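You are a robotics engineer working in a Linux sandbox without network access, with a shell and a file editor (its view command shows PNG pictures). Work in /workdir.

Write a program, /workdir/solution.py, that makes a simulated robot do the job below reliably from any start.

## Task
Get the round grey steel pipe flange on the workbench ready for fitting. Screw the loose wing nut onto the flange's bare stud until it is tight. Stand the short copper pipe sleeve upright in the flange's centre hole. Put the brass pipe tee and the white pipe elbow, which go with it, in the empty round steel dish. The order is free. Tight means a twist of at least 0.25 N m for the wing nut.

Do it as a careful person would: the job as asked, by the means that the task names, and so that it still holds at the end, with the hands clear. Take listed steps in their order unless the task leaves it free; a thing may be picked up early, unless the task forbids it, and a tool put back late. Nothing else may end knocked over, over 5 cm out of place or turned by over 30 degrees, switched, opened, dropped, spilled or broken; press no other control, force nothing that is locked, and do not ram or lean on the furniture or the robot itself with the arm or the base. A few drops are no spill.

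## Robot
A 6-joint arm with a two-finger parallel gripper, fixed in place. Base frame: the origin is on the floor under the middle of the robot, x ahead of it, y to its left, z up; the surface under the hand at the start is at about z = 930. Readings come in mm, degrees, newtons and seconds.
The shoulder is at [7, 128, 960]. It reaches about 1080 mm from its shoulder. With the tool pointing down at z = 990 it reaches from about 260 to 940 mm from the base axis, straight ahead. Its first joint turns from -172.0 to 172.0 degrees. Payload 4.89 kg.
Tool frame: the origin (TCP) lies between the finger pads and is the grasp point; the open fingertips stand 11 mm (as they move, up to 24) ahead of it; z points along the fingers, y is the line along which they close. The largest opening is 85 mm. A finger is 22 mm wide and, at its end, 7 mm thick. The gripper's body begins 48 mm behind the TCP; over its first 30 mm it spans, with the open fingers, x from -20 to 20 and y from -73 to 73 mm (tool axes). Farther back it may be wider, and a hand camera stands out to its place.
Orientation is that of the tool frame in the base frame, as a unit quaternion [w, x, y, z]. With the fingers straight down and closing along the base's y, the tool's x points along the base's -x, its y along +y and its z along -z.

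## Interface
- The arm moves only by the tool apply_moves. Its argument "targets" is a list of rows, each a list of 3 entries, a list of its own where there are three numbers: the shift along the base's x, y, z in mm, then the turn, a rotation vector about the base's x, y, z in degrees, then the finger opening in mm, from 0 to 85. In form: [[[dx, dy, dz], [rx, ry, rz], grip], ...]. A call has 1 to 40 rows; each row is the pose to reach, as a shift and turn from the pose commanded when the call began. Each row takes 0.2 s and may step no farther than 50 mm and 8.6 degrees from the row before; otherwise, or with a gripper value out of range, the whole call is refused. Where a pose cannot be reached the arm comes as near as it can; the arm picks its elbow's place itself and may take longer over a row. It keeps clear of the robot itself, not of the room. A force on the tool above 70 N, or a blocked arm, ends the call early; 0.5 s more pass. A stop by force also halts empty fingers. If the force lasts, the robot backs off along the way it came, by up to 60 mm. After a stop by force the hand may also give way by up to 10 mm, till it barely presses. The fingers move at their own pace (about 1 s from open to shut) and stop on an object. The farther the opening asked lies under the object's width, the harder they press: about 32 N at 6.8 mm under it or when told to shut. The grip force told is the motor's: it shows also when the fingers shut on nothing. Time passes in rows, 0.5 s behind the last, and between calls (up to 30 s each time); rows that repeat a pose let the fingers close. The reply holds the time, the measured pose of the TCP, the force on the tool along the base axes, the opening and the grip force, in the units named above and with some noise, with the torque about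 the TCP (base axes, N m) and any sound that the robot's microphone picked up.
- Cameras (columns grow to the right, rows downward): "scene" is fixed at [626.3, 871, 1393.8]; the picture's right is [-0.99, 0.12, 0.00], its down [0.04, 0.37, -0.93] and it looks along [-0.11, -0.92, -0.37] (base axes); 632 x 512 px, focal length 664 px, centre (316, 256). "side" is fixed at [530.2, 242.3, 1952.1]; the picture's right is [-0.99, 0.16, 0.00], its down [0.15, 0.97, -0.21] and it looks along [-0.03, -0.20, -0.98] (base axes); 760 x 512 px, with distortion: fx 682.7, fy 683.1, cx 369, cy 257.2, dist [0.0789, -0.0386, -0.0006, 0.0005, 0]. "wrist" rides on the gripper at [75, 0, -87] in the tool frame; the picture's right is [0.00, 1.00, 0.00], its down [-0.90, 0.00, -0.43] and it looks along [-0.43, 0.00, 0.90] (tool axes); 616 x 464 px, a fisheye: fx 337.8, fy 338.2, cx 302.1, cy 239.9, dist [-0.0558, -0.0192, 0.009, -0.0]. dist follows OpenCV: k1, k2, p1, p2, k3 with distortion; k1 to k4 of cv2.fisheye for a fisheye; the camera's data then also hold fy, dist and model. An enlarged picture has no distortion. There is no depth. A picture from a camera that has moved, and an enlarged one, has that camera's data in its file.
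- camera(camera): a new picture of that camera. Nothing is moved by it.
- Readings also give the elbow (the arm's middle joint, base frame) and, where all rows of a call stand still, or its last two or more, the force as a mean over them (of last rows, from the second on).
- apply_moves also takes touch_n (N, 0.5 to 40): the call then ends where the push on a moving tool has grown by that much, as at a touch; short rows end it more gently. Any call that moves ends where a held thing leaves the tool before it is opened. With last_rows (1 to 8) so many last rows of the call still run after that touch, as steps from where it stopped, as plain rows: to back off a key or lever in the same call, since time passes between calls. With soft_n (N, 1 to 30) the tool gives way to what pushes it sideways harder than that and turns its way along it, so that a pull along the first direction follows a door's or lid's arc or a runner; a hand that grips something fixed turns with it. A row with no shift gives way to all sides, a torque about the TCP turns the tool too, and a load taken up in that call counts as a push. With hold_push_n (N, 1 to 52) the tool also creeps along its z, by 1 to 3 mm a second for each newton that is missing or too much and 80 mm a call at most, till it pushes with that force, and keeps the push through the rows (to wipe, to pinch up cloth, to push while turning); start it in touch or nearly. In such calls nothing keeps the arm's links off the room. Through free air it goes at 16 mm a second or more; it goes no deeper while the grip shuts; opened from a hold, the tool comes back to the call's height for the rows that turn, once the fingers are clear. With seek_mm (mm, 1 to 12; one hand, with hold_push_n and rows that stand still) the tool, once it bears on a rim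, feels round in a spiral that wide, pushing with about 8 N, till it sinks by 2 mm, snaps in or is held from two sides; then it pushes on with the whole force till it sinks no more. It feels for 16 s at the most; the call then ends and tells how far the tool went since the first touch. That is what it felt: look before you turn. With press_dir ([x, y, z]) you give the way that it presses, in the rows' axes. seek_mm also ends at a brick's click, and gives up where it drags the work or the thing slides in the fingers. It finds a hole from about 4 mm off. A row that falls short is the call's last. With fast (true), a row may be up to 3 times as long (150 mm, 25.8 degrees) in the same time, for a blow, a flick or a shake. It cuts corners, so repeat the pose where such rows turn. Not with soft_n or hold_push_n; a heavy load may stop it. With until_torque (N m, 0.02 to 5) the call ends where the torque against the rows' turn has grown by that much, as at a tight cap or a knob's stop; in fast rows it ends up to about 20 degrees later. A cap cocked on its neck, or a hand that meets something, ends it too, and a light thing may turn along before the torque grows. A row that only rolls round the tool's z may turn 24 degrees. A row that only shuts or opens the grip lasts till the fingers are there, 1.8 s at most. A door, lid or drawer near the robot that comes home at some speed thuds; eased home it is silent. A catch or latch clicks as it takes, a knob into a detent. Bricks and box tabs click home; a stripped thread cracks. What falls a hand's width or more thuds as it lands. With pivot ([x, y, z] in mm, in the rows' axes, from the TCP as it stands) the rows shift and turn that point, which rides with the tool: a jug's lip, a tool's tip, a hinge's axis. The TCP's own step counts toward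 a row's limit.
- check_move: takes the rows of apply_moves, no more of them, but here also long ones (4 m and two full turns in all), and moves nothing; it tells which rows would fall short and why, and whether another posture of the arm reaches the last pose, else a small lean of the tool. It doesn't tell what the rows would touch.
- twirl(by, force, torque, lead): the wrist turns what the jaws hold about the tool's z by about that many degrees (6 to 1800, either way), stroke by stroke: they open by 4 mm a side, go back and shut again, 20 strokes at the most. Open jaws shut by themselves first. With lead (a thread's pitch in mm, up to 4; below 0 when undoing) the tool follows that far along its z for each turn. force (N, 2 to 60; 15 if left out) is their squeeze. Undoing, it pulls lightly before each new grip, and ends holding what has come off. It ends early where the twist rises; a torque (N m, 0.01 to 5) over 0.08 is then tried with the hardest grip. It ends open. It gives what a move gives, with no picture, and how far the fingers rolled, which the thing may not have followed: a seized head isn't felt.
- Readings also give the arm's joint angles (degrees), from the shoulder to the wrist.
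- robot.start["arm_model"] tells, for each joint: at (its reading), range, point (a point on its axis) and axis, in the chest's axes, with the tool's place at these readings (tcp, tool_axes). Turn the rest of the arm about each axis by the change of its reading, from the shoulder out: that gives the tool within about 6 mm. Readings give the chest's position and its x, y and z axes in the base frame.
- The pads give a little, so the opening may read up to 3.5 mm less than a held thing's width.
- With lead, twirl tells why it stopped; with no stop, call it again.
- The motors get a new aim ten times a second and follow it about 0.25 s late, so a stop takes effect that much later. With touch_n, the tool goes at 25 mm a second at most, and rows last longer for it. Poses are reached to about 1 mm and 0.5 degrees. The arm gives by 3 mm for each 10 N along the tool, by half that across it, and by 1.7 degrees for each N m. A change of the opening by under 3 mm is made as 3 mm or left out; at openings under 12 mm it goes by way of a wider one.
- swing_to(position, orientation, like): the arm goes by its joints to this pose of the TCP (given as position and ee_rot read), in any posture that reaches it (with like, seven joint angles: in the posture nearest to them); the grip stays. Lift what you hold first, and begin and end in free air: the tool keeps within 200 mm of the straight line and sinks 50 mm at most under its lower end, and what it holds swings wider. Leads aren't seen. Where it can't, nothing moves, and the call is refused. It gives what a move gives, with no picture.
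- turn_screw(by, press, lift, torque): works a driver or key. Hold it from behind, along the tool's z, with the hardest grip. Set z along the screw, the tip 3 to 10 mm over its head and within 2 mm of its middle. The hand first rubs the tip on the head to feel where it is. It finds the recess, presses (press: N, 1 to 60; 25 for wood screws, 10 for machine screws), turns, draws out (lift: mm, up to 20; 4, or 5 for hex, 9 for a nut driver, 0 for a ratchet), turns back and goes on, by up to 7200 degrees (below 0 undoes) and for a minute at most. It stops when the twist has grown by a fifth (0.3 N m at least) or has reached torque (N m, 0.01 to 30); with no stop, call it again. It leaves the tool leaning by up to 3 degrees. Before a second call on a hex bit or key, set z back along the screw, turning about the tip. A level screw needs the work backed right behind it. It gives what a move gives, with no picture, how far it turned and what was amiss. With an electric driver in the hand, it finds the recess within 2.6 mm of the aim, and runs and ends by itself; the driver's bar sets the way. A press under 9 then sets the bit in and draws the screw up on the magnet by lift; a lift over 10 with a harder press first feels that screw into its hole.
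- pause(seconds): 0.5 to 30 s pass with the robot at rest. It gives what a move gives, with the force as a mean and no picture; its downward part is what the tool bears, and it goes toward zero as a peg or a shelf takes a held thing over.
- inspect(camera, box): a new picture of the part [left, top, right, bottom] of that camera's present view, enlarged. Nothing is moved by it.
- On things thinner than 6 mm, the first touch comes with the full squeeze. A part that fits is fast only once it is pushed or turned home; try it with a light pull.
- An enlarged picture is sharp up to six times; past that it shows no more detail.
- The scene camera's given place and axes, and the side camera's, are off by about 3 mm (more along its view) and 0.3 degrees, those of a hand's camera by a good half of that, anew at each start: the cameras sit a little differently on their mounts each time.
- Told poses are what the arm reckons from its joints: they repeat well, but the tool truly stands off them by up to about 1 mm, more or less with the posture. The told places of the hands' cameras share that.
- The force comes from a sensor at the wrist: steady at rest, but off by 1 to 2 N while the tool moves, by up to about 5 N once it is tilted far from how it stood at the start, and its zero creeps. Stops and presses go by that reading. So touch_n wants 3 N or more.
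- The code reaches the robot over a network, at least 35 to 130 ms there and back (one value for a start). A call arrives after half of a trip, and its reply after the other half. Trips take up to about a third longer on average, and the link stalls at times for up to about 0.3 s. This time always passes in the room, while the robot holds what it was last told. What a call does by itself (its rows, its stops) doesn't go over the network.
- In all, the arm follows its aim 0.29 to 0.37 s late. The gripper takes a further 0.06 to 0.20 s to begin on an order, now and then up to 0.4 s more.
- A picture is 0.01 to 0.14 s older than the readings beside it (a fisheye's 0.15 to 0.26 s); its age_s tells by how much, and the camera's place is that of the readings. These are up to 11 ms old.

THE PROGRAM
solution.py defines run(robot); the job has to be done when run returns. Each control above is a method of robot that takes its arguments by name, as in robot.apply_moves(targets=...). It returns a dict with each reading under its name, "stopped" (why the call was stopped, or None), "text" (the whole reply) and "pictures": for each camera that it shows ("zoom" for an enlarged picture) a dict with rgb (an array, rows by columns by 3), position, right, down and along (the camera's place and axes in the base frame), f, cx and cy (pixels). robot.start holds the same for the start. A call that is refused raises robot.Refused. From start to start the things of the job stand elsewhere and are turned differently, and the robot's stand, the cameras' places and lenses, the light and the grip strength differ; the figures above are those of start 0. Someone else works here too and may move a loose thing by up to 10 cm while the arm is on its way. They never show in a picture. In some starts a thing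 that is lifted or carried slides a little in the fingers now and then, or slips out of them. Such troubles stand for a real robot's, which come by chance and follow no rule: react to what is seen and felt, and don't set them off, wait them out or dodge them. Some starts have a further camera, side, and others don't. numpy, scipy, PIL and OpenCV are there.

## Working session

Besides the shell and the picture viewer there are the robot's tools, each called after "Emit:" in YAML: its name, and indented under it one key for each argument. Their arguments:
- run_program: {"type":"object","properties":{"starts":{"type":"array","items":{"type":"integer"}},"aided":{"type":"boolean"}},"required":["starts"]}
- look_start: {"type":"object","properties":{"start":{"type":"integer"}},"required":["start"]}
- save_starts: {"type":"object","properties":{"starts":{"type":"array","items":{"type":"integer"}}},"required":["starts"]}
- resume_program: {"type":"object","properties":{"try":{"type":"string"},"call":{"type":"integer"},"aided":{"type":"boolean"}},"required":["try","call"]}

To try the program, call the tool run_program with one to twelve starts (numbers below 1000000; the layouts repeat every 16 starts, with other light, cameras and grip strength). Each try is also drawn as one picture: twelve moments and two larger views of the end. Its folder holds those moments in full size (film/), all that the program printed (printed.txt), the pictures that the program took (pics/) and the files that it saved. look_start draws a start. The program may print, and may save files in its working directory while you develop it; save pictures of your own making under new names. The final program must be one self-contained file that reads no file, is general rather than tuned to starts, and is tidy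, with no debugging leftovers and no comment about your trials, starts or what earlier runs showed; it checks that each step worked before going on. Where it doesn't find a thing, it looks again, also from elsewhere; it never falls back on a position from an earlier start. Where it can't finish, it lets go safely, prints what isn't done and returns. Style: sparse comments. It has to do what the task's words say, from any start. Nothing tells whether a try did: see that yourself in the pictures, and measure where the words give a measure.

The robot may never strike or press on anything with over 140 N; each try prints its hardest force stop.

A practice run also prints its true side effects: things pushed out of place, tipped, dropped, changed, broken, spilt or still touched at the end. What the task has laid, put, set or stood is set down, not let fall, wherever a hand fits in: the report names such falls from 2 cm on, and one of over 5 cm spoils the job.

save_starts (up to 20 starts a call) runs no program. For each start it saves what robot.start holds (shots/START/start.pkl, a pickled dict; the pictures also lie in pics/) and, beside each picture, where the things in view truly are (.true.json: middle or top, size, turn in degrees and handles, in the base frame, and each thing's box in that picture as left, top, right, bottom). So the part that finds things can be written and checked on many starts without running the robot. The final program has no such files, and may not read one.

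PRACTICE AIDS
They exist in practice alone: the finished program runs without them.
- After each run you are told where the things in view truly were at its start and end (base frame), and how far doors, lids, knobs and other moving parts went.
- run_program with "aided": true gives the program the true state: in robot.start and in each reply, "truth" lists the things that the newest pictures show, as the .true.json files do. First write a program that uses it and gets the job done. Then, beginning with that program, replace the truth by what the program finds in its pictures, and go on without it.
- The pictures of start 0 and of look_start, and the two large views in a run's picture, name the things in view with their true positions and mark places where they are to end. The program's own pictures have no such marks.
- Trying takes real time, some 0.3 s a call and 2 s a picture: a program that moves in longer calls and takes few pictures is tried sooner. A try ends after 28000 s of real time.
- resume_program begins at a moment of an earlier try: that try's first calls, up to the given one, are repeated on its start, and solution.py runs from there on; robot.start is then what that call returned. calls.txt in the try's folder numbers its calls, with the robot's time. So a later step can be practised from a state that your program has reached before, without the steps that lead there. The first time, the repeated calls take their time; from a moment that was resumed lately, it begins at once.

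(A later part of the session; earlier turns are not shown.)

```bash
cd /workdir && cat dev/d_job.py
```

```text
# The job

TASKS = {"elbow": "the elbow is not in the dish", "tee": "the tee is not in the dish",
         "nut": "the wing nut is not tight on the stud", "sleeve": "the sleeve does not stand in the flange"}
Grip = namedtuple("Grip", "point across width bias", defaults=[0.0])
GRIPS = {
    "elbow": [Grip(-5.1 * (X + Y), unit(X + Y), 27.0), Grip(16 * X - 12 * Y, Y, 20.4, 8), Grip(16 * Y - 12 * X, X, 20.4, 8),
              Grip(-5.1 * (X + Y), UP, 17.2)],
    "tee": [Grip(5.7 * Y, Y, 27.2), Grip(0 * X, X, 39.0, 8), Grip(0 * X, UP, 15.8)],
    "nut": [Grip(9 * UP, Y, 16.0), Grip(14 * UP, X, 40.0, 40)],
    "sleeve": [Grip(8 * UP, heading(a), 16.0) for a in range(0, 180, 30)],
    "tipped nut": [Grip(10.5 * UP, X, 40.0), Grip(6 * UP, Y, 16.0), Grip(8 * UP, UP, 15.0, 20)],
    "tipped sleeve": [Grip(0 * UP, heading(a), 16.0) for a in range(0, 180, 15)] + [Grip(0 * UP, UP, 21.0, 10)],
}
Hold = namedtuple("Hold", "name pos rot width pitch")
CARRY_HEIGHT = BENCH + STUD_TOP + 6
FORK, TIGHT = 11.0, 0.44
YAWS = np.arange(-150, 151, 30.0)
PROMISE = {"flange": 1.5, "dish": 1.5, "nut": 1.2, "sleeve": 0.35, "tee": 0.35, "elbow": 0.25}


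def stands(name, pose):
    return (abs(pose.rot[2, 2]) if name == "sleeve" else pose.rot[2, 2]) > 0.95


class Job:
    def __init__(self, robot):
        self.robot, self.arm = robot, Arm(robot)
        self.things, self.missed = {}, []
        self.hold = self.wood = self.post = self.space = self.lens_error = None
        self.nut_taken = self.tight = False

    # Looking

    def photo(self, point=None, half=None):
        """A whole picture from the wrist, or an enlarged one of half mm around a point."""
        hand = self.arm.pose
        if point is None:
            pic = self.robot.camera(camera="wrist")["pictures"]["wrist"]
        else:
            first, hand0 = self.robot.start["pictures"]["wrist"], Arm(self.robot).pose
            point = hand0.rot @ ((point - hand.pos) @ hand.rot) + hand0.pos
            r = np.clip(first["f"] * half / np.linalg.norm(point - first["position"]), 52, 200)
            u, v = np.clip(project(first, point), r, np.array(first["rgb"].shape[1::-1]) - r)
            pic = self.robot.inspect(camera="wrist", box=[int(c) for c in (u - r, v - r, u + r, v + r)])["pictures"]["zoom"]
        shift = 0 if self.lens_error is None else hand.rot @ self.lens_error
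        return dict(pic, position=pic["position"] + shift, hand=hand.rot, open=self.arm.opening > 80, obscured=self.hold is not None)

    def stud(self, side=-1):
        flange = self.things["flange"]
        return flange.pos + side * STUD_OFFSET * flange.rot[:, 0]

    def inside(self, name, point, radius):
        return name in self.things and apart(point, self.things[name].pos) < radius

    def supports(self, name, point, reach=0.0):
        """Heights at which a thing may rest near a point."""
        if name in ("flange", "dish"):
            return [BENCH]
        if self.inside("dish", point, 45):
            return [BENCH + 2]
        tops = [BENCH] if self.inside("flange", point, 12 + reach) or not self.inside("flange", point, 58 - reach) else []
        if self.inside("flange", point, 58 + reach) and not self.inside("flange", point, 12 - reach):
            tops.append(BENCH + FLANGE_TOP)
            if name == "nut" and apart(point, self.stud()) < 4 + reach:
                tops.append(BENCH + FLANGE_TOP + 8)
        return tops

    def close_up(self, name, point, reach):
        pic = self.photo(at(point, BENCH + CUES[name][0]), SHAPES[name].radius + reach + 10)
        return dict(pic, others=[(SHAPES[n], pose) for n, pose in self.things.items() if n != name and name in TASKS])

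    def identify(self, name, point, reach):
        """Fit a thing within reach of a point, from where the hand is, and remember it."""
        shape, known, rots, pic = SHAPES[name], self.things.get(name), None, self.close_up(name, point, reach)
        if name == "flange" and known and (self.nut_taken or self.hold):
            rots = [turn(a * UP) @ known.rot for a in range(-78, 79, 6)]
        poses = [p for top in self.supports(name, point, reach) for p in match(pic, shape, point, top, reach, rots)]
        if known and known.score and apart(known.pos, point) < reach:
            poses.append(refine([pic], shape, known))
        if name not in TASKS and self.lens_error is None:
            poses = [p._replace(score=refine_distance(pic, shape, p).score) for p in poses]
        return self.accept(name, poses, pic)

    def accept(self, name, poses, pic):
        """Remember the best credible pose; less proof is needed where the thing is expected."""
        known = self.things.get(name)
        for pose in sorted(poses, key=lambda p: -p.score):
            expected = known and known.score and apart(pose.pos, known.pos) < 4
            if name in ("tee", "elbow"):
                expected = expected or self.inside("dish", pose.pos, 35)
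            elif name == "nut" and "flange" in self.things and apart(pose.pos + 6 * pose.rot[:, 2], self.stud(1)) < 11:
                continue
            if pose.score > (0.33 if expected else 0.45) and (self.hold or colour_share(pic, name, pose, self.wood) > 0.25):
                self.things[name] = pose
                return pose
        return None

    def search_tumbled(self, name, point):
        pics = []
        for side in (-40, 40):
            self.travel(self.viewpoint(point + side * Y), 85)
            pics.append(self.close_up(name, point, 65))
        return self.accept(name, match_tumbled(pics, SHAPES[name], point, 65), pics[-1])

    def spot(self, name, pic, promise=0.0):
        """Try the likely places in a whole picture that was taken from where the hand is."""
        return any(self.identify(name, point, 20) for value, point in candidates(pic, name, self.wood) if value > promise)

    def outlooks(self):
        for k, x in enumerate((480, 630, 780)):
            for y in (100, 270, 440, 610)[::(-1) ** k] + (-70,) * (k == 2):
                options = [np.array([x, y, BENCH + 260, 0.5 * bearing([x, y]), pitch]) for pitch in (0, 10, 20, 30)]
                place = next((p for p in options if skeleton(p, 85)[0] > 0), None)
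                if place is not None and self.strain(place, 85) < 50:
                    yield place

    def first_look(self):
        """Move out over the bench, away from the forearm's side, and learn the wood's tone and the post's place."""
        start, place = self.arm.place, np.array([480, 100, BENCH + 260, -25, 0])
        self.move(np.r_[start[0], max(start[1], place[1]), start[2:]], place, opening=85)
        pic, P = self.photo(), lattice(CELL, BENCH)[:, :, 0]
        near = in_view(pic, P) & (apart(P, place[:3] + 60 * X) < 200)
        self.wood = np.median(sample(tone(pic["rgb"]), project(pic, P))[near], 0)
        self.post = find_post(pic, self.wood)

    def survey(self):
        """Pass over the bench, finding the things and mapping the clutter."""
        views = []
        for place in self.outlooks():
            self.travel(place, 85)
            pic = self.photo()
            views.append((pic["position"], *bare_bench(pic, self.wood)))
            for name in SHAPES:
                if name not in self.things:
                    self.spot(name, pic, PROMISE[name])
        self.space = free_space(views, self.things)

    def viewpoint(self, point, yaws=YAWS):
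        places = [np.r_[at(point, BENCH + 12) - frame(yaw, pitch) @ [60, 0, 105], yaw, pitch]
                  for yaw in yaws for pitch in (0, 12, 24, 36, -15)]
        return self.easiest(places, [abs(p[4]) + 0.1 * abs(p[3]) for p in places], 85)

    def look_at(self, name):
        self.travel(self.viewpoint(self.things[name].pos), 85)
        return self.identify(name, self.things[name].pos, 20)

    def locate(self, name):
        """Look closely at a thing; if it is not where it was, look around, and then over the whole bench."""
        last = self.things[name].pos if name in self.things else self.arm.place
        if name in self.things and (self.look_at(name) or self.spot(name, self.photo()) and self.look_at(name)):
            return self.things[name]
        for place in sorted(self.outlooks(), key=lambda p: apart(p[:3] + 60 * heading(p[3]), last)):
            self.travel(place, 85)
            if self.spot(name, self.photo()) and self.look_at(name):
                return self.things[name]
        if name in TASKS and any(self.search_tumbled(name, self.things[n].pos) for n in (name, "flange", "dish") if n in self.things):
            return self.things[name]
        raise Setback(f"the {name} was not found")

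    def calibrate(self):
        """Find how far the camera sits from its told place, from three sides of the flange."""
        flange, rows, found = self.locate("flange"), [], []
        middle = bearing(flange.pos - BASE)
        for offset in (-90, 0, 80):
            self.travel(self.viewpoint(flange.pos, middle + offset * np.array([1.0, 0.75, 0.5])))
            pic = self.photo(at(flange.pos, BENCH + FLANGE_TOP), 78)
            pose = max(match(pic, SHAPES["flange"], flange.pos, BENCH, 10, [flange.rot]), key=lambda p: p.score)
            pose = refine_distance(pic, SHAPES["flange"], pose)
            rows.append(np.c_[X, Y, -pic["hand"]])
            found.append(pose.pos - BENCH * UP)
        rows, found = np.concatenate(rows), np.concatenate(found)
        solution = np.linalg.lstsq(rows, found, rcond=None)[0]
        if np.abs(rows @ solution - found).max() > 2.0:
            raise Setback("the flange did not stay put")
        self.lens_error = solution[2:]

    # Moving

    def gap(self, balls, skip=()):
        """The clearance of balls from the known things."""
        gaps = [SHAPES[n].distance((balls[..., :3] - p.pos) @ p.rot) - balls[..., 3] for n, p in self.things.items() if n not in skip]
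        return np.min(gaps, 0).min(-1) if gaps else np.inf

    def room(self, points):
        """How far points on the bench are from its edges and from all that stands on it."""
        clutter = ndimage.map_coordinates(self.space[..., 0], (points[:, :2] - AREA[0]).T / CELL, order=1, mode="nearest")
        return np.min([clutter] + [apart(points, p.pos) - SHAPES[n].radius for n, p in self.things.items()], 0)

    def strain(self, place, width, room=5.0, skip=None):
        """Zero for an easy place; it grows near the arm's limits, the post, the clutter and known things."""
        slack, balls = skeleton(place, width)
        if self.post is not None:
            slack = min(slack + EASE, (apart(balls, self.post + 10 * X) - balls[:, 3]).min() - 28) - EASE
        cost = 2 * max(0.0, -slack) + 50 * max(0.0, -slack - 15)
        if self.space is not None:
            cells = (balls[:, :3] - [*AREA[0], BENCH + CELL / 2]) / CELL
            over = np.maximum(0, cells[:, 2] - self.space.shape[2]) * CELL
            clear = np.hypot(np.maximum(0, ndimage.map_coordinates(self.space, cells.T, order=1, mode="nearest")), over) - balls[:, 3]
            cost += 2 * max(0.0, room - clear.min())
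        if skip is not None:
            cost += 10 * max(0.0, 2 - self.gap(balls, skip)) + 10 * max(0.0, BENCH + 8 - (balls[:42, 2] - balls[:42, 3]).min())
        return cost

    def easiest(self, places, costs, width, **options):
        best, least = None, np.inf
        for k in np.argsort(costs, kind="stable"):
            if costs[k] >= least:
                break
            cost = costs[k] + self.strain(places[k], width, **options)
            if cost < least:
                best, least = places[k], cost
        return best

    def move(self, *waypoints, **options):
        """A move that should meet nothing, and lose nothing."""
        done = self.arm.go(*waypoints, **options)
        self.check_hold()
        if not done and "touch_n" not in options:
            raise Setback("the hand was stopped on its way")
        return done

    def check_hold(self):
        if self.hold and (self.arm.now["grip_width"] < 0.4 * self.hold.width or "left the tool" in (self.arm.now["stopped"] or "")):
            name = self.hold.name
            self.things[name], self.hold = self.held(), None
            self.robot.pause(seconds=2)
            raise Setback(f"the {name} slipped out")

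    def held(self):
        hand = self.arm.pose
        return Pose(hand.pos + hand.rot @ self.hold.pos, hand.rot @ self.hold.rot)

    def travel(self, goal, opening=None):
        """Go up, across and down, by the easiest way; what is held is carried low and over bare bench."""
        start, width = self.arm.place, self.hold.width if self.hold else max(self.arm.opening, opening or 0)
        if np.abs(goal - start).max() < 2:
            return self.move(goal, opening=opening)
        floor = max(start[2], goal[2], 0 if self.hold else BENCH + 95)
        vias = [None] + [np.array(v) for v in product(range(430, 800, 70), range(-110, 600, 70))]
        routes = []
        lifts = [lift for lift in (0, 25, 60, 120, -50, -100) if lift >= 0 or floor + lift > BENCH + 95]
        for lift, via in product(lifts, vias):
            ends = [np.r_[p[:2], floor + lift, p[3:]] for p in (start, goal)]
            corners = ends if via is None else [ends[0], np.r_[via, ends[0][2:]], np.r_[via, ends[1][2:]], ends[1]]
            cost = (1.0 if self.hold else 0.1) * abs(lift) + (via is not None)
            for a, b in zip(corners, corners[1:]):
                crowded = (self.room(np.linspace(a, b, 20)) < 30).mean() if self.hold else 0.0
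                cost += (0.05 + 0.12 * crowded) * apart(a, b)
            routes.append((cost, corners))
        best, least = None, np.inf
        present = self.strain(start, width, 15)
        spare = max(present, self.strain(goal, width, 15))
        for cost, corners in sorted(routes, key=lambda r: r[0]):
            if cost + spare >= least:
                break
            worst = spare
            for place in (p for a, b in zip(corners, corners[1:]) for p in [a, *between(a, b, 30, 20)]):
                worst = max(worst, self.strain(place, width, 15))
                if cost + worst >= least:
                    break
            else:
                best, least = corners, cost + worst
        if least > present + 600:
            raise Setback("there is no safe way there")
        self.move(*best, goal, step=22 if self.hold else 40, opening=opening)

    def with_part_at(self, point, yaw, pitch):
        return np.r_[point - frame(yaw, pitch) @ self.hold.pos, yaw, pitch]

    def with_part_over(self, point, height, yaw, pitch):
        """The place at which the held part's lowest point is at a height."""
        depth = SHAPES[self.hold.name].depth(frame(yaw, pitch) @ self.hold.rot)
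        return self.with_part_at(at(point, height + depth), yaw, pitch)

    # Picking up and putting down

    def plan_grasp(self, name, pose):
        """The best place of the hand, the width to expect, and the pitch at which to set the part down."""
< truncated lines 282-295 >
...clip(p + lean, -60, 40), abs(p + lean)))
            for (pitch, then, effort), extra in product(pitches, (0, 3)):
                ahead = frame(yaw, pitch)[:, 2]
                z = max(point[2] - 6, floor + 1.2 + 11 * abs(np.sin(np.radians(pitch)))) + extra
                tip = at(point + ahead * max(0.0, (z - point[2]) / ahead[2]), z)
                place = np.r_[tip - ahead * tip_ahead(grip.width), yaw, pitch]
                cost = grip.bias + effort + 50 * abs(across[2]) + (10 if tipped else 4) * extra + 0.05 * abs(yaw)
                cost += sum(30 for missed in self.missed if np.abs(place - missed).max() < 8)
                cost += self.strain(place, grip.width + 14, skip=[name]) + self.strain(raised(place, 45), grip.width + 14)
                options.append((cost, place, grip.width, then))
        if not options or min(o[0] for o in options) > 600:
            raise Setback(f"the {name} cannot be gripped where it lies")
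        return min(options, key=lambda o: o[0])[1:]

    def pick(self, name):
        pose = self.things[name]
        for _ in range(3):
            place, width, then = self.plan_grasp(name, pose)
            self.missed.append(place)
            self.travel(np.r_[place[:3] - 40 * frame(*place[3:])[:, 2] + 10 * UP, place[3:]], width + 14)
            before, pose = pose, self.confirm(name)
            swing = wrap(bearing(pose.rot @ before.rot[0]), SHAPES[name].period(pose.rot))
            if apart(pose.pos, before.pos) < 4 and abs(swing) < 12 and pose.rot[2] @ before.rot[2] > 0.9:
                break
        else:
            raise Setback(f"the {name} does not lie still")
        pose = Pose(pose.pos, turn(swing * UP) @ before.rot)
        place = np.r_[pose.pos + turn(swing * UP) @ (place[:3] - before.pos), place[3] + swing, place[4]]
        approach = frame(*place[3:])[:, 2]
        self.move(np.r_[place[:3] - 26 * approach, place[3:]], rest=0)
        if not self.move(place, step=5, touch_n=5) and np.linalg.norm(self.arm.pose.pos - place[:3]) > 3.5:
            raise Setback(f"the fingers met something beside the {name}")
        felt = self.arm.grip(0)
        if not 0.6 * width < felt < width + 6:
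            self.arm.grip(width + 14)
            raise Setback(f"the {name} was not gripped properly")
        hand = self.arm.pose
        self.hold = Hold(name, (pose.pos - hand.pos) @ hand.rot, hand.rot.T @ pose.rot, felt, then)
        del self.things[name]
        self.missed.clear()
        self.move(raised(self.arm.place, max(10.0, CARRY_HEIGHT - pose.pos[2] + SHAPES[name].depth(pose.rot))), step=15, rest=0)

    def let_go(self, spread=8.0):
        name, width = self.hold.name, self.hold.width
        self.things[name], self.hold = self.held(), None
        self.arm.grip(width + spread)
        place = self.arm.place
        back = np.r_[place[:3] - 25 * frame(*place[3:])[:, 2], place[3:]]
        self.move(back, raised(back, 30), step=10, rest=0)

    def park(self):
        """Set the held part down on a free patch of the bench, the right way up."""
        here, pitch = self.held().pos, self.hold.pitch
        points = lattice(3 * CELL, BENCH).reshape(-1, 3)
        costs = 0.1 * apart(points, here) + 0.5 * np.maximum(0, apart(points, [560, 250]) - 180) + 2 * np.maximum(0, 65 - self.room(points))
        options = [(costs[k] + 0.03 * abs(yaw - self.arm.place[3]), points[k], yaw) for k in np.argsort(costs)[:25] for yaw in YAWS]
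        places = [self.with_part_over(point, BENCH, yaw, pitch) for _, point, yaw in options]
        place = self.easiest(places, [o[0] for o in options], self.hold.width + 8, room=12.0, skip=[])
        self.travel(raised(place, CARRY_HEIGHT - BENCH))
        self.move(raised(place, 12), step=15, rest=0)
        self.move(raised(place, -3), step=3, touch_n=4)
        self.let_go(12.0)

    def fetch_upright(self, name):
        """Take a part by its round body from straight above, first shifting it or standing it up if that is needed."""
        for _ in range(3):
            self.pick(name)
            if abs(self.arm.place[4]) < 5 and stands(name, self.held()) and abs(self.hold.width - 16) < 3:
                return
            self.park()
            self.locate(name)
        raise Setback(f"the {name} could not be taken from above")

    def confirm(self, name):
        if not self.identify(name, self.things[name].pos, 14):
            raise Setback(f"the {name} has moved")
        return self.things[name]

    # The dish

    def dish_place(self, yaws=YAWS, tilts=(0, 8, 16, 24, -8, -16)):
        """Where to open the hand in the dish: low, clear of the wall and the other part, and leaving room."""
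        hold, dish = self.hold, self.things["dish"].pos
        skin = SHAPES[hold.name].skin[::2] @ hold.rot.T + hold.pos
        balls = np.r_[np.c_[skin, np.zeros(len(skin))], finger_balls(hold.width + 6)]
        offsets = np.array([(x, y, z) for x, y, z in product(range(-24, 25, 3), range(-24, 25, 3), (0, 6, 12)) if np.hypot(x, y) < 25])
        others = [n for n in self.things if n != "dish" and self.inside("dish", self.things[n].pos, 50)]
        skip = [n for n in self.things if n not in others + ["dish"]]
        places, costs = [], []
        for yaw, tilt in product(yaws, tilts):
            rot = frame(yaw, hold.pitch + tilt)
            around = np.c_[(balls[:, :3] - hold.pos) @ rot.T, balls[:, 3]]
            centres = dish + offsets + (2.5 - (around[:, 2] - around[:, 3]).min()) * UP
            if self.strain(self.with_part_at(centres[len(centres) // 2], yaw, hold.pitch + tilt), hold.width) > 600:
                continue
            gaps = self.gap(around + np.c_[centres, np.zeros(len(centres))][:, None], skip)
            cost = 6 * np.maximum(0, 1.5 - gaps) + offsets[:, 2] - (np.minimum(gaps, 4) if others else 0.8 * apart(offsets, [0, 0]))
            places.append(self.with_part_at(centres[cost.argmin()], yaw, hold.pitch + tilt))
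            costs.append(cost.min() + 0.4 * abs(tilt) + 0.03 * abs(yaw) + self.strain(raised(places[-1], 40), hold.width))
        if not places:
            raise Setback("the dish is out of reach")
        return self.easiest(places, costs, hold.width + 6)

    def stow(self, name):
        self.locate("dish")
        if self.inside("dish", self.locate(name).pos, 42):
            return True
        self.pick(name)
        dish, place = self.things["dish"].pos, self.dish_place()
        hover = self.with_part_over(dish, CARRY_HEIGHT, *place[3:])
        self.travel(np.r_[place[:2], hover[2:]])
        self.confirm("dish")
        place[:3] += self.things["dish"].pos - dish
        self.move(np.r_[place[:2], hover[2] - 8, place[3:]], step=10, rest=0)
        self.move(raised(place, -1), step=4, touch_n=4)
        if self.arm.pose.pos[2] > place[2] + 22:
            self.move(hover, step=10)
            raise Setback(f"the {name} met something above the dish")
        self.let_go(6.0)

    # The flange

    def hover_over_flange(self, point, yaws, costs):
        places = [self.with_part_over(point, CARRY_HEIGHT, wrap(yaw), 0) for yaw in yaws]
        self.travel(self.easiest(places, costs, self.hold.width))
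        self.confirm("flange")

    def check_slide(self):
        """See how the held part sits between the fingers now."""
        shape, hand, pose = SHAPES[self.hold.name], self.arm.pose, self.held()
        pic = dict(self.photo(pose.pos, 32), obscured=False)
        x, y, z = hand.rot.T
        level = max(match(pic, shape, pose.pos, pose.pos[2] - shape.depth(pose.rot), 9, [pose.rot]), key=lambda p: p.score)
        if level.score < 0.5 or abs((level.pos - pose.pos) @ x) > 1.0:
            starts = [Pose(p, turn(a * y) @ pose.rot) for a in (-12, -6, 0, 6, 12)
                      for p in (level.pos, pose.pos + 0.5 * (level.pos - pose.pos) - 0.7 * ((level.pos - pose.pos) @ x) * z)]
            level = max((refine([pic], shape, s, (x, y, z), (y,), (0.5, 0.25, 0.12), 0.002) for s in starts), key=lambda p: p.score)
        if level.score < 0.35:
            raise Setback(f"the {self.hold.name} has shifted in the fingers")
        self.hold = self.hold._replace(pos=(level.pos - hand.pos) @ hand.rot, rot=hand.rot.T @ level.rot)
        return float(np.degrees(np.arctan2(self.hold.rot[0, 2], -self.hold.rot[2, 2])))

    def slip_nut_on(self):
        self.nut_taken = True
        self.fetch_upright("nut")
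        offsets = np.arange(-180, 180, 20)
        self.hover_over_flange(self.stud(), bearing(self.stud() - self.things["flange"].pos) + offsets, 0.1 * np.abs(offsets))
        pitch = self.check_slide()
        if abs(pitch) > 15:
            raise Setback("the nut has tilted in the fingers")
        top = self.with_part_at(at(self.stud(), BENCH + STUD_TOP), self.arm.place[3], pitch)
        self.move(raised(top, 4), step=3, angle=3)
        self.move(raised(top, -20), step=3, touch_n=4)
        if self.arm.pose.pos[2] > top[2] - 9:
            self.arm.send([self.arm.place] * 3, hold_push_n=8, seek_mm=4)
            self.check_hold()
        if self.arm.pose.pos[2] > top[2] - 6:
            self.move(raised(top, 8), step=3)
            raise Setback("the nut did not go onto the stud")
        self.let_go(12.0)

    def twist(self):
        return self.arm.now["torque"][2]

    def screw(self):
        """Push the wings round with the fingertips standing on the hub, half a turn at a time."""
        stud, wings = self.stud(), bearing(self.things["nut"].rot[:, 0])
        seated = BENCH + FLANGE_TOP + HUB_HEIGHT + tip_ahead(FORK)
        high, low = bearing(stud - BASE) + [100, -135]
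        level, first = seated + 9, None
        for stroke in range(32):
            place = np.r_[at(stud, level + 13), high - (high - wings) % 180, 0]
            if stroke:
                self.arm.go(np.r_[place[:3], self.arm.place[3:]], rest=0)
                self.move(place, angle=20, opening=FORK)
            else:
                self.travel(place, FORK)
            zero = self.twist()
            if self.move(np.r_[at(stud, seated - 4), place[3:]], step=3, touch_n=4) or self.arm.pose.pos[2] > level + 2.5:
                raise Setback("the fingers missed the nut's hub")
            level = self.arm.pose.pos[2]
            first = first or level
            near = level < seated + 2.5
            if self.arm.go(np.r_[self.arm.place[:3], low, 0], angle=8 if near else 12, rest=0, hold_push_n=12 if near else 5, until_torque=0.12):
                if stroke == 7 and level > first - 1.5 and not near:
                    raise Setback("the thread did not catch")
            elif not near:
                self.arm.go(self.arm.place + [0, 0, 0, 100, 0], angle=12, rest=0, hold_push_n=3)
                raise Setback("the nut jammed before its seat")
            elif self.tighten(zero):
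                self.tight = True
                return self.move(raised(self.arm.place, 40), step=10)
            wings = self.arm.place[3] + 7
        raise Setback("the nut did not become tight")

    def roll(self, angle, push):
        self.arm.send([self.arm.place + [0, 0, 0, angle, 0]] * 3, hold_push_n=push)

    def tighten(self, zero):
        """Shut on the stud and turn on in small steps, pressing the flange to the bench so that it stays put."""
        self.arm.go(self.arm.place + [0, 0, 0, 15, 0], rest=0)
        self.arm.grip(0)
        push, twists = 34.0, [0.0]
        self.roll(0, push)
        while twists[-1] < TIGHT and len(twists) < 18 and push < 52:
            self.roll(-3, push)
            twists.append(self.twist() - zero)
            if len(twists) > 3 and 0.2 < twists[-1] < twists[-3] + 0.02:
                push += 6
        for _ in range(4):
            if self.twist() - zero > 0.15:
                self.roll(2, min(push, 46))
        self.arm.go(np.r_[self.arm.pose.pos, self.arm.place[3:]])
        self.arm.grip(24)
        return max(twists) > 0.8 * TIGHT

    def fasten(self, name):
        self.locate("flange")
        pose = self.locate(name)
        if apart(pose.pos, self.stud()) > 4 or not stands(name, pose):
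            self.slip_nut_on()
        elif self.tight:
            return True
        else:
            self.screw()

    def seat(self, name):
        self.locate("flange")
        pose = self.locate(name)
        if self.inside("flange", pose.pos, 10) and stands(name, pose):
            return True
        self.fetch_upright(name)
        offsets = np.array([0, 180, 20, -20, 160, 200, 45, -45, 135, 225])
        yaws = wrap(bearing(self.things["flange"].rot[:, 0]) + offsets)
        self.hover_over_flange(self.things["flange"].pos, yaws, np.abs(wrap(offsets, 180)) + 0.05 * np.abs(yaws))
        pitch = np.clip(self.check_slide(), -10, 10)
        place = self.with_part_over(self.things["flange"].pos, BENCH, self.arm.place[3], pitch)
        lowest = BENCH + FLANGE_TOP + 0.5 + tip_ahead(self.hold.width)
        self.move(raised(place, FLANGE_TOP + 14), step=8)
        self.move(np.r_[place[:2], max(place[2] - 2, lowest), place[3:]], step=3, touch_n=4)
        if self.arm.pose.pos[2] > place[2] + 9:
            self.move(raised(place, CARRY_HEIGHT - BENCH), step=10)
            raise Setback("the sleeve did not go into the hole")
        self.let_go(8.0)

    # The whole

    def recover(self):
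        """Come to an empty hand that is clear of the bench."""
        if self.hold:
            try:
                self.park()
            except Setback:
                pass
        if self.hold:
            self.arm.go(self.with_part_over(self.held().pos, BENCH - 2, *self.arm.place[3:]), step=4, touch_n=4)
            self.things[self.hold.name], width, self.hold = self.held(), self.hold.width, None
            self.arm.grip(width + 12)
        self.arm.go(raised(self.arm.place, max(0.0, BENCH + 95 - self.arm.place[2])), step=10)

    def attempt(self, step, *arguments):
        try:
            return step(*arguments)
        except (Setback, self.robot.Refused) as trouble:
            print(f"Setback: {trouble}.")
            self.recover()
            return False

    def get_bearings(self):
        if self.wood is None:
            self.first_look()
        if self.space is None:
            self.survey()
        self.calibrate()
        return True

    def finish(self, name):
        """Repeat a part's step, which looks first, till it finds nothing left to do."""
        step = {"nut": self.fasten, "sleeve": self.seat}.get(name, self.stow)
        return any(self.attempt(step, name) for _ in range(10))

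    def withdraw(self):
        self.travel(min(self.outlooks(), key=lambda p: apart(p, self.arm.place)))


def run(robot):
    job, left = Job(robot), list(TASKS)
    if any(job.attempt(job.get_bearings) for _ in range(3)) or job.space is not None:
        for _ in range(2):
            left = [name for name in TASKS if not job.finish(name)]
        job.attempt(job.withdraw)
    print("Not done: " + "; ".join(TASKS[name] for name in left) + "." if left else "All done.")
```

```bash
cd /workdir && sed -n 278,300p dev/d_job.py; cat dev/z_debug.py dev/z_test.py; for s in 0; do echo == $s; cat runs/022_start$s/log.txt | cut -c1-220 | head -150; done
```

```text
    # Picking up and putting down

    def plan_grasp(self, name, pose):
        """The best place of the hand, the width to expect, and the pitch at which to set the part down."""
        tipped = name in ("nut", "sleeve") and not stands(name, pose)
        floor = pose.pos[2] - SHAPES[name].depth(pose.rot)
        options = []
        for grip, side in product(GRIPS["tipped " + name if tipped else name], (-1, 1)):
            across, point = side * pose.rot @ grip.across, pose.pos + pose.rot @ grip.point
            yaw = wrap(bearing(across) - 90)
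            if abs(across[2]) > (0.2 if name == "sleeve" else 0.6):
                continue
            pitches = [(p, p, abs(p) + 100 * tipped + 20 * (p != 0 and name in ("nut", "sleeve"))) for p in (0, 10, -10, 20, -20, 30, -30)]
            if tipped and not grip.across[2]:
                tilt = np.degrees(np.arctan2(pose.rot[:, 2] @ heading(yaw), pose.rot[2, 2]))
                for lean, p in product([tilt, wrap(tilt + 180)] if name == "sleeve" else [tilt], (40, 30, -50, -60)):
                    if -85 < p + lean < 65 and abs(lean) > 60:
                        pitches.append((p, np.clip(p + lean, -60, 40), abs(p + lean)))
            for (pitch, then, effort), extra in product(pitches, (0, 3)):
                ahead = frame(yaw, pitch)[:, 2]
                z = max(point[2] - 6, floor + 1.2 + 11 * abs(np.sin(np.radians(pitch)))) + extra
                tip = at(point + ahead * max(0.0, (z - point[2]) / ahead[2]), z)
                place = np.r_[tip - ahead * tip_ahead(grip.width), yaw, pitch]


import pickle as _pk, time as _tm
np.set_printoptions(precision=1, suppress=True, linewidth=200)
_N = dict(flange="steel flange", dish="parts dish", nut="wing nut", sleeve="copper coupling", tee="brass tee", elbow="plastic elbow")
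_S = dict(truth=[], n=0, log=open("log.txt", "w"))
def _log(*a):
    print(*a, file=_S["log"], flush=True)
class _Spy:
    def __init__(s, r): s.r = r; s.start = r.start; s.Refused = r.Refused; s.calls = 0
    def fix(s):
        if "position" not in s.start or "wrist" not in s.start.get("pictures", {}):
            s.start = dict(s.r.pause(seconds=0.5)); s.start["pictures"] = s.r.camera(camera="wrist")["pictures"]
        return s
    def __getattr__(s, k):
        def f(**kw):
            out = getattr(s.r, k)(**kw); s.calls += 1
            if "truth" in out and out["truth"]: _S["truth"] = out["truth"]
            if k == "apply_moves" and (out["stopped"] or "hold_push_n" in kw):
                _log("   #%d t%.0f" % (s.calls, out["time_s"]), " ".join("%s=%s" % (a[:4], b) for a, b in kw.items() if a != "targets"), np.array(out["position"]), "F", np.array(out["force"]), "Tz %.2f" % out["torque"][2], "w", out["grip_width"], (out["stopped"] or "").replace("stopped in row", "R").replace("the force on the tool changed by as much", "touch|").split("|")[0][:50], "yaw %.0f" % wrap(bearing(Rotation.from_quat(np.roll(out["ee_rot"], -1)).as_matrix()[:, 1]) - 90), [l for l in out["text"].split("\n") if "sound" in l] or "")
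            return out
        return f
def _wrap(name, show=None):
    old = getattr(Job, name)
    def new(self, *a, **k):
        if not show: _log("#%d t%.0f %s" % (self.robot.calls, self.arm.now["time_s"], name), *[x for x in a if isinstance(x, str)])
        t = _tm.process_time()
        try: out = old(self, *a, **k)
        except Setback as e:
            if not show: _log("  !!", name, e)
            raise
        if show: show(self, out, a, _tm.process_time() - t)
        return out
    setattr(Job, name, new)
def _near(name, pos):
    c = [o for o in _S["truth"] if o["name"] == _N[name]]
    return min(c, key=lambda o: apart(o["centre"], pos)) if c else None
_match, _photo = match, Job.photo
def match(*a, **k):
    out = _match(*a, **k); _S.setdefault("poses", []).extend(out); return out
def _ph(self, *a, **k):
    p = _photo(self, *a, **k); _S["pic"] = p; _S["poses"] = []; _S["n"] += 1
    _pk.dump((p, dict(self.things), self.hold and tuple(self.hold), self.wood) if False else (p, {n: tuple(v) for n, v in self.things.items()}, self.wood), open("p%03d.pkl" % _S["n"], "wb"))
    return p
Job.photo = _ph
def _ident(self, out, a, dt):
    best = out or max(_S["poses"], key=lambda p: p.score, default=None)
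    if best is None: return _log("  id", a[0], "nothing")
    o = _near(a[0], best.pos)
    _log("  id p%03d" % _S["n"], a[0], "OK" if out else "no", best.pos, "yaw %.0f up %.2f s %.2f c %.2f" % (bearing(best.rot[:, 0]), best.rot[2, 2], best.score, colour_share(_S["pic"], a[0], best, self.wood)),
         *(["err", (best.pos - o["centre"])[:2], "tilt", o.get("tilt")] if o and out else []))
def _acc(self, out, a, dt):
    _S["poses"] = list(a[1]); _ident(self, out, a, dt)
_wrap("accept", _acc)
_wrap("search_tumbled")
_wrap("plan_grasp", lambda s, o, a, dt: _log("  grasp", o, "%.1fs" % dt))
_wrap("dish_place", lambda s, o, a, dt: _log("  dish place", o, o[:2] - s.things["dish"].pos[:2], "%.1fs" % dt))
def _slide(s, o, a, dt):
    t = _near(s.hold.name, s.held().pos)
    _log("  slide p%03d" % _S["n"], s.hold.pos, "pitch %.1f" % o, "s %.2f" % max(p.score for p in _S["poses"]), *(["err", s.held().pos - t["centre"], "tilt", t["tilt"]] if t else []))
_wrap("check_slide", _slide)
_wrap("calibrate", lambda s, o, a, dt: _log("  lens", s.lens_error, "post", s.post))
_wrap("travel", lambda s, o, a, dt: dt > 1 and _log("  travel cpu %.1f" % dt, a[0]))
for _n in ("survey", "pick", "park", "stow", "slip_nut_on", "screw", "tighten", "seat", "let_go"): _wrap(_n)
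_run = run
_att = Job.attempt
def _attempt(self, *a):
    if self.robot.calls > 850: raise SystemError("too long")
    return _att(self, *a)
Job.attempt = _attempt
def run(robot):
    _run(_Spy(robot).fix())


def run(robot):
    job = Job(_Spy(robot).fix()); arm = job.arm
    job.get_bearings()
    rng = np.random.default_rng(int(job.things["flange"].pos[0]) + 1)
    def tr(name):
        o = _near(name, job.things[name].pos); return o and ((np.array(o["centre"]) - job.things["flange"].pos) @ job.things["flange"].rot, o["tilt"])
    dead = set()
    for name in ["nut"] * 7:
        if name in dead: continue
        for k in range(3):
            try:
                job.locate("flange"); job.locate(name); job.fetch_upright(name)
                break
            except Setback as e:
                print(name, "SETBACK", e, "p", _S["n"]); job.recover()
        else:
            dead.add(name); continue
        p = job.things["flange"].pos + rng.uniform(20, 66) * heading(rng.uniform(0, 360))
        try: job.travel(job.with_part_over(p, CARRY_HEIGHT, rng.uniform(-60, 60), rng.uniform(0, 15) * rng.choice([-1, 1])))
        except Setback as e:
            job.recover(); continue
        job.things[name], job.hold = job.held(), None
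        arm.grip(45); robot.pause(seconds=2); job.recover()
        ok = job.attempt(job.locate, name); n = _S["n"]
        print(name, "dropped", tr(name), "found" if ok else "LOST", ok and "up %.1f s %.2f" % (ok.rot[2, 2], ok.score), "p", n)
        if not ok: dead.add(name); continue
        for k in range(3):
            try:
                job.locate(name); job.pick(name); job.park(); break
            except Setback as e:
                print(name, "SETBACK", e, "p", _S["n"]); job.recover()
        else:
            dead.add(name)
== 0
#2 t2 survey
  id p003 flange OK [642.3 202.5 930. ] yaw -91 up 1.00 s 0.70 c 0.91 err [-0.7 -2.5] tilt 0
  id p004 nut OK [489.6 197.7 930. ] yaw -180 up 1.00 s 0.62 c 0.53 err [-0.4 -2.3] tilt 0
  id p005 sleeve OK [510.7 231.7 940.5] yaw 5 up 1.00 s 0.73 c 1.00 err [-0.3 -2.3] tilt 0
  id p006 tee OK [532.7 162.7 937.9] yaw 163 up 1.00 s 0.74 c 0.99 err [1.7 3.7] tilt 0
  id p007 elbow OK [439.6 -60.6 940.1] yaw -17 up 1.00 s 0.70 c 0.81 err [-0.4 -1.6] tilt 0
  id p015 dish no [640.3 190.9 930. ] yaw -1 up 1.00 s 0.27 c 0.94
  id p017 dish OK [819.9 -80.8 930. ] yaw -1 up 1.00 s 0.81 c 0.95 err [-0.1 -2.8] tilt 0
  id p021 flange OK [642.7 202.9 930. ] yaw -91 up 1.00 s 0.74 c 0.95 err [-0.3 -2.1] tilt 0
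  lens [-0.1  1.3  0.1] post [ 291.3 -223.8  960. ]
  id p025 flange OK [642.8 204.3 930. ] yaw -91 up 1.00 s 0.73 c 0.95 err [-0.2 -0.7] tilt 0
  id p026 nut OK [490.  199.6 930. ] yaw 180 up 1.00 s 0.76 c 0.86 err [ 0.  -0.4] tilt 0
#45 t69 pick nut
  grasp (array([490. , 199.6, 956.7,  -0.2,   0. ]), 16.0, 0) 0.1s
  id p027 nut OK [489.9 199.8 930. ] yaw -180 up 1.00 s 0.69 c 0.81 err [-0.1 -0.2] tilt 0
  id p028 nut no [669.2 197.2 953.7] yaw -107 up 0.00 s 0.26 c 0.91
  id p030 nut no [626.2 199.  945. ] yaw 11 up 1.00 s 0.43 c 0.66
  id p031 nut no [567.2 349.1 943.7] yaw 42 up -0.54 s 0.10 c 0.04
  id p032 nut no [635.5 362.6 938.7] yaw -96 up 0.00 s 0.22 c 0.35
  id p034 nut no [630.  196.5 943.7] yaw 84 up -0.54 s 0.31 c 0.46
  id p035 nut no [509.4 231.7 930. ] yaw 115 up 1.00 s 0.23 c 0.03
  id p036 nut no [636.5 337.3 938.7] yaw 112 up 0.00 s 0.17 c 0.23
  id p038 nut no [629.2 202.6 943.7] yaw 126 up -0.54 s 0.34 c 0.54
  id p039 nut no [509.1 238.2 930. ] yaw 134 up 1.00 s 0.24 c 0.04
  id p040 nut no [906.7 163.2 938.7] yaw 11 up 0.00 s 0.29 c 0.04
  id p042 nut no [432.7 -31.5 930. ] yaw 45 up 1.00 s 0.24 c 0.33
  id p043 nut no [496.7 243.6 938.7] yaw 107 up 0.00 s 0.23 c 0.01
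  id p044 nut no [ 639.7 -138.3  943.7] yaw 20 up -0.54 s 0.31 c 0.12
  id p046 nut no [497.  248.9 938.7] yaw 104 up 0.00 s 0.23 c 0.02
  id p047 nut no [421.2 -53.8 938.7] yaw 80 up 0.00 s 0.23 c 0.52
  id p048 nut no [649.7 217.3 943.7] yaw -46 up -0.54 s 0.25 c 0.40
  id p050 nut no [1003.3 -185.7  938.7] yaw -49 up 0.00 s 0.27 c 0.61
  id p051 nut no [914.4 145.1 943.7] yaw -86 up -0.54 s 0.25 c 0.26
  id p052 nut no [847.7 498.7 943.7] yaw -90 up -0.54 s 0.27 c 0.48
  id p054 nut no [846.9 491.4 943.7] yaw -79 up -0.54 s 0.28 c 0.47
  id p055 nut no [624.  194.9 953.7] yaw 120 up 0.00 s 0.25 c 0.69
  id p056 nut no [ 811.5 -213.9  938.7] yaw 106 up 0.00 s 0.23 c 0.83
  id p058 nut no [837.9 482.5 938.7] yaw 99 up 0.00 s 0.32 c 0.55
  id p059 nut no [510.3 231.7 930. ] yaw 117 up 1.00 s 0.28 c 0.04
  id p060 nut no [642.  167.4 945. ] yaw 89 up 1.00 s 0.53 c 0.95
  id p062 nut no [496.7 216.3 938.7] yaw 80 up 0.00 s 0.22 c 0.02
  id p063 nut no [632.9 358.7 943.7] yaw -84 up -0.54 s 0.28 c 0.16
  id p064 nut no [562.2 336.9 943.7] yaw -68 up -0.54 s 0.14 c 0.00
  id p066 nut no [711.  637.5 938.7] yaw 78 up 0.00 s 0.22 c 0.00
  id p067 nut no [712.  708.3 938.7] yaw 82 up 0.00 s 0.19 c 0.00
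  id p068 nut no [891.4 111.2 943.7] yaw 50 up -0.54 s 0.20 c 0.79
  id p070 nut no [ 625.4 -152.5  938.7] yaw 42 up 0.00 s 0.27 c 0.32
  id p071 nut no [ 859.6 -120.2  943.7] yaw -119 up -0.54 s 0.23 c 0.89
  id p072 nut no [ 992.8 -162.1  938.7] yaw -21 up 0.00 s 0.26 c 0.73
  id p074 nut no [838.9 468.5 943.7] yaw 122 up -0.54 s 0.30 c 0.29
  id p075 nut no [606.  462.  938.7] yaw 96 up 0.00 s 0.19 c 0.44
  id p076 nut no [605.8 461.5 938.7] yaw 97 up 0.00 s 0.20 c 0.44
  id p078 nut no [761.5 599.1 938.7] yaw -173 up 0.00 s 0.19 c 0.00
  id p079 nut no [756.1 694.2 938.7] yaw 16 up 0.00 s 0.20 c 0.00
  id p080 nut no [633.  358.3 943.7] yaw -86 up -0.54 s 0.28 c 0.17
#120 t157 search_tumbled nut
  id p082 nut OK [626.7 199.2 958.6] yaw -170 up -0.91 s 0.65 c 0.94 err [4.7 1.2] tilt 155
  id p083 nut OK [626.4 199.2 958.6] yaw -171 up -0.91 s 0.66 c 0.88 err [4.4 1.2] tilt 155
#126 t200 pick nut
  grasp (array([624. , 198.4, 970.9,  10.8,   0. ]), 16.0, 0) 0.1s
  id p084 nut OK [625.8 198.8 958.6] yaw -171 up -0.91 s 0.66 c 0.92 err [3.8 0.8] tilt 155
   #130 t209 touc=5 [623.3 198.6 973.5] F [-0.4  0.2 -0.1] Tz 0.00 w 30.4 R 8: touch yaw 10 
#132 t211 park
   #135 t217 touc=4 [597.1  80.1 973.2] F [0.1 0.6 0.6] Tz -0.01 w 15.5 R 6: touch yaw 0 
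#135 t217 let_go
  id p085 flange OK [642.8 204.5 930. ] yaw -91 up 1.00 s 0.73 c 0.96 err [-0.2 -0.5] tilt 0
  id p086 nut OK [591.2  79.7 930. ] yaw 179 up 1.00 s 0.58 c 0.96 err [-4.8 -0.3] tilt 155
#141 t226 pick nut
  grasp (array([591.2,  79.7, 956.7,  -0.6,   0. ]), 16.0, 0) 0.1s
  id p087 nut OK [595.1  79.9 930. ] yaw 179 up 1.00 s 0.40 c 0.70 err [-0.9 -0.1] tilt 155
  id p088 nut no [652.6 230.6 961.7] yaw -29 up 0.00 s 0.23 c 0.84
  id p090 nut no [565.3 328.4 938.7] yaw -31 up 0.00 s 0.24 c 0.42
  id p091 nut no [634.4 348.1 938.7] yaw 83 up 0.00 s 0.20 c 0.23
  id p092 nut no [764.8 306.9 938.7] yaw 22 up 0.00 s 0.24 c 0.85
  id p094 nut OK [567.1 290.9 938.7] yaw -143 up 0.00 s 0.62 c 0.80 err [ 6.1 -9.1] tilt 90
  id p095 nut OK [567.2 291.8 938.7] yaw -143 up 0.00 s 0.66 c 0.86 err [ 6.2 -8.2] tilt 90
  id p096 nut OK [567.4 291.3 938.7] yaw -143 up 0.00 s 0.66 c 0.86 err [ 6.4 -8.7] tilt 90
#163 t260 pick nut
  grasp (array([549.6, 315. , 951.8, 127. , -60. ]), 40.0, np.float64(29.999999999999986)) 0.1s
  id p097 nut OK [566.6 292.2 938.7] yaw -142 up 0.00 s 0.61 c 0.86 err [ 5.6 -7.8] tilt 90
#169 t273 park
   #172 t280 touc=4 [558.9 284.3 959.7] F [ 0.3 -1.  -1.2] Tz -0.03 w 40.0 R 6: touch yaw 120 
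#172 t280 let_go
  id p098 flange OK [642.8 204.4 930. ] yaw -91 up 1.00 s 0.73 c 0.97 err [-0.2 -0.6] tilt 0
  id p099 nut OK [551.4 296.3 930. ] yaw 30 up 1.00 s 0.78 c 0.96 err [-0.6 -0.7] tilt 0
#178 t291 pick nut
  grasp (array([551.4, 296.3, 956.7,  29.9,   0. ]), 16.0, 0) 0.1s
  id p100 nut OK [551.3 296.8 930. ] yaw 30 up 1.00 s 0.70 c 0.76 err [-0.7 -0.2] tilt 0
  id p101 nut OK [666.8 278.6 943.7] yaw 135 up -0.54 s 0.57 c 0.90 err [-7.2 -6.4] tilt 123
  id p102 nut OK [667.3 278.8 943.7] yaw 135 up -0.54 s 0.56 c 0.88 err [-6.7 -6.2] tilt 123
#191 t319 pick nut
  grasp (array([673.6, 285. , 954. ,  44.5,   0. ]), 40.0, 0) 0.1s
  id p103 nut OK [667.  278.7 943.7] yaw 135 up -0.54 s 0.62 c 0.91 err [-7.  -6.3] tilt 123
#197 t330 park
   #200 t336 touc=4 [559.6 300.8 953.6] F [0.3 0.  0.5] Tz -0.01 w 40.0 R 6: touch yaw 30 
#200 t336 let_go
  id p104 flange OK [642.9 204.4 930. ] yaw -91 up 1.00 s 0.74 c 0.97 err [-0.1 -0.6] tilt 0
  id p105 nut OK [552.1 296.2 943.7] yaw 121 up -0.54 s 0.58 c 0.77 err [-7.9 -4.8] tilt 123
#206 t345 pick nut
  grasp (array([576.2, 310.4, 951.8,  30.6, -60. ]), 40.0, np.float64(40.0)) 0.1s
  !! pick there is no safe way there
  id p106 flange OK [642.9 204.5 930. ] yaw -91 up 1.00 s 0.73 c 0.96 err [-0.1 -0.5] tilt 0
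  id p107 nut OK [552.  296.1 943.7] yaw 120 up -0.54 s 0.57 c 0.78 err [-8.  -4.9] tilt 123
#211 t354 pick nut
  grasp (array([576.1, 310.2, 951.8,  30.4, -60. ]), 40.0, np.float64(40.0)) 0.1s
  !! pick there is no safe way there
  id p108 flange OK [643.  204.3 930. ] yaw -91 up 1.00 s 0.73 c 0.96 err [-0.  -0.7] tilt 0
  id p109 nut OK [552.  296.3 943.7] yaw 120 up -0.54 s 0.58 c 0.77 err [-8.  -4.7] tilt 123
#216 t364 pick nut
  grasp (array([559.6, 300.8, 954. ,  30.5,   0. ]), 40.0, 0) 0.1s
  id p110 nut OK [551.8 296.  943.7] yaw 120 up -0.54 s 0.61 c 0.86 err [-8.2 -5. ] tilt 123
#222 t375 park
   #225 t379 touc=4 [559.7 300.4 954.4] F [0.7 0.1 0.1] Tz -0.03 w 40.0 R 7: touch yaw 30 
#225 t379 let_go
  id p111 nut OK [552.3 296.1 943.7] yaw 121 up -0.54 s 0.57 c 0.77 err [-7.7 -4.9] tilt 123
#229 t385 pick nut
  grasp (array([576.3, 310.3, 951.8,  30.6, -60. ]), 40.0, np.float64(40.0)) 0.1s
  !! pick there is no safe way there
```

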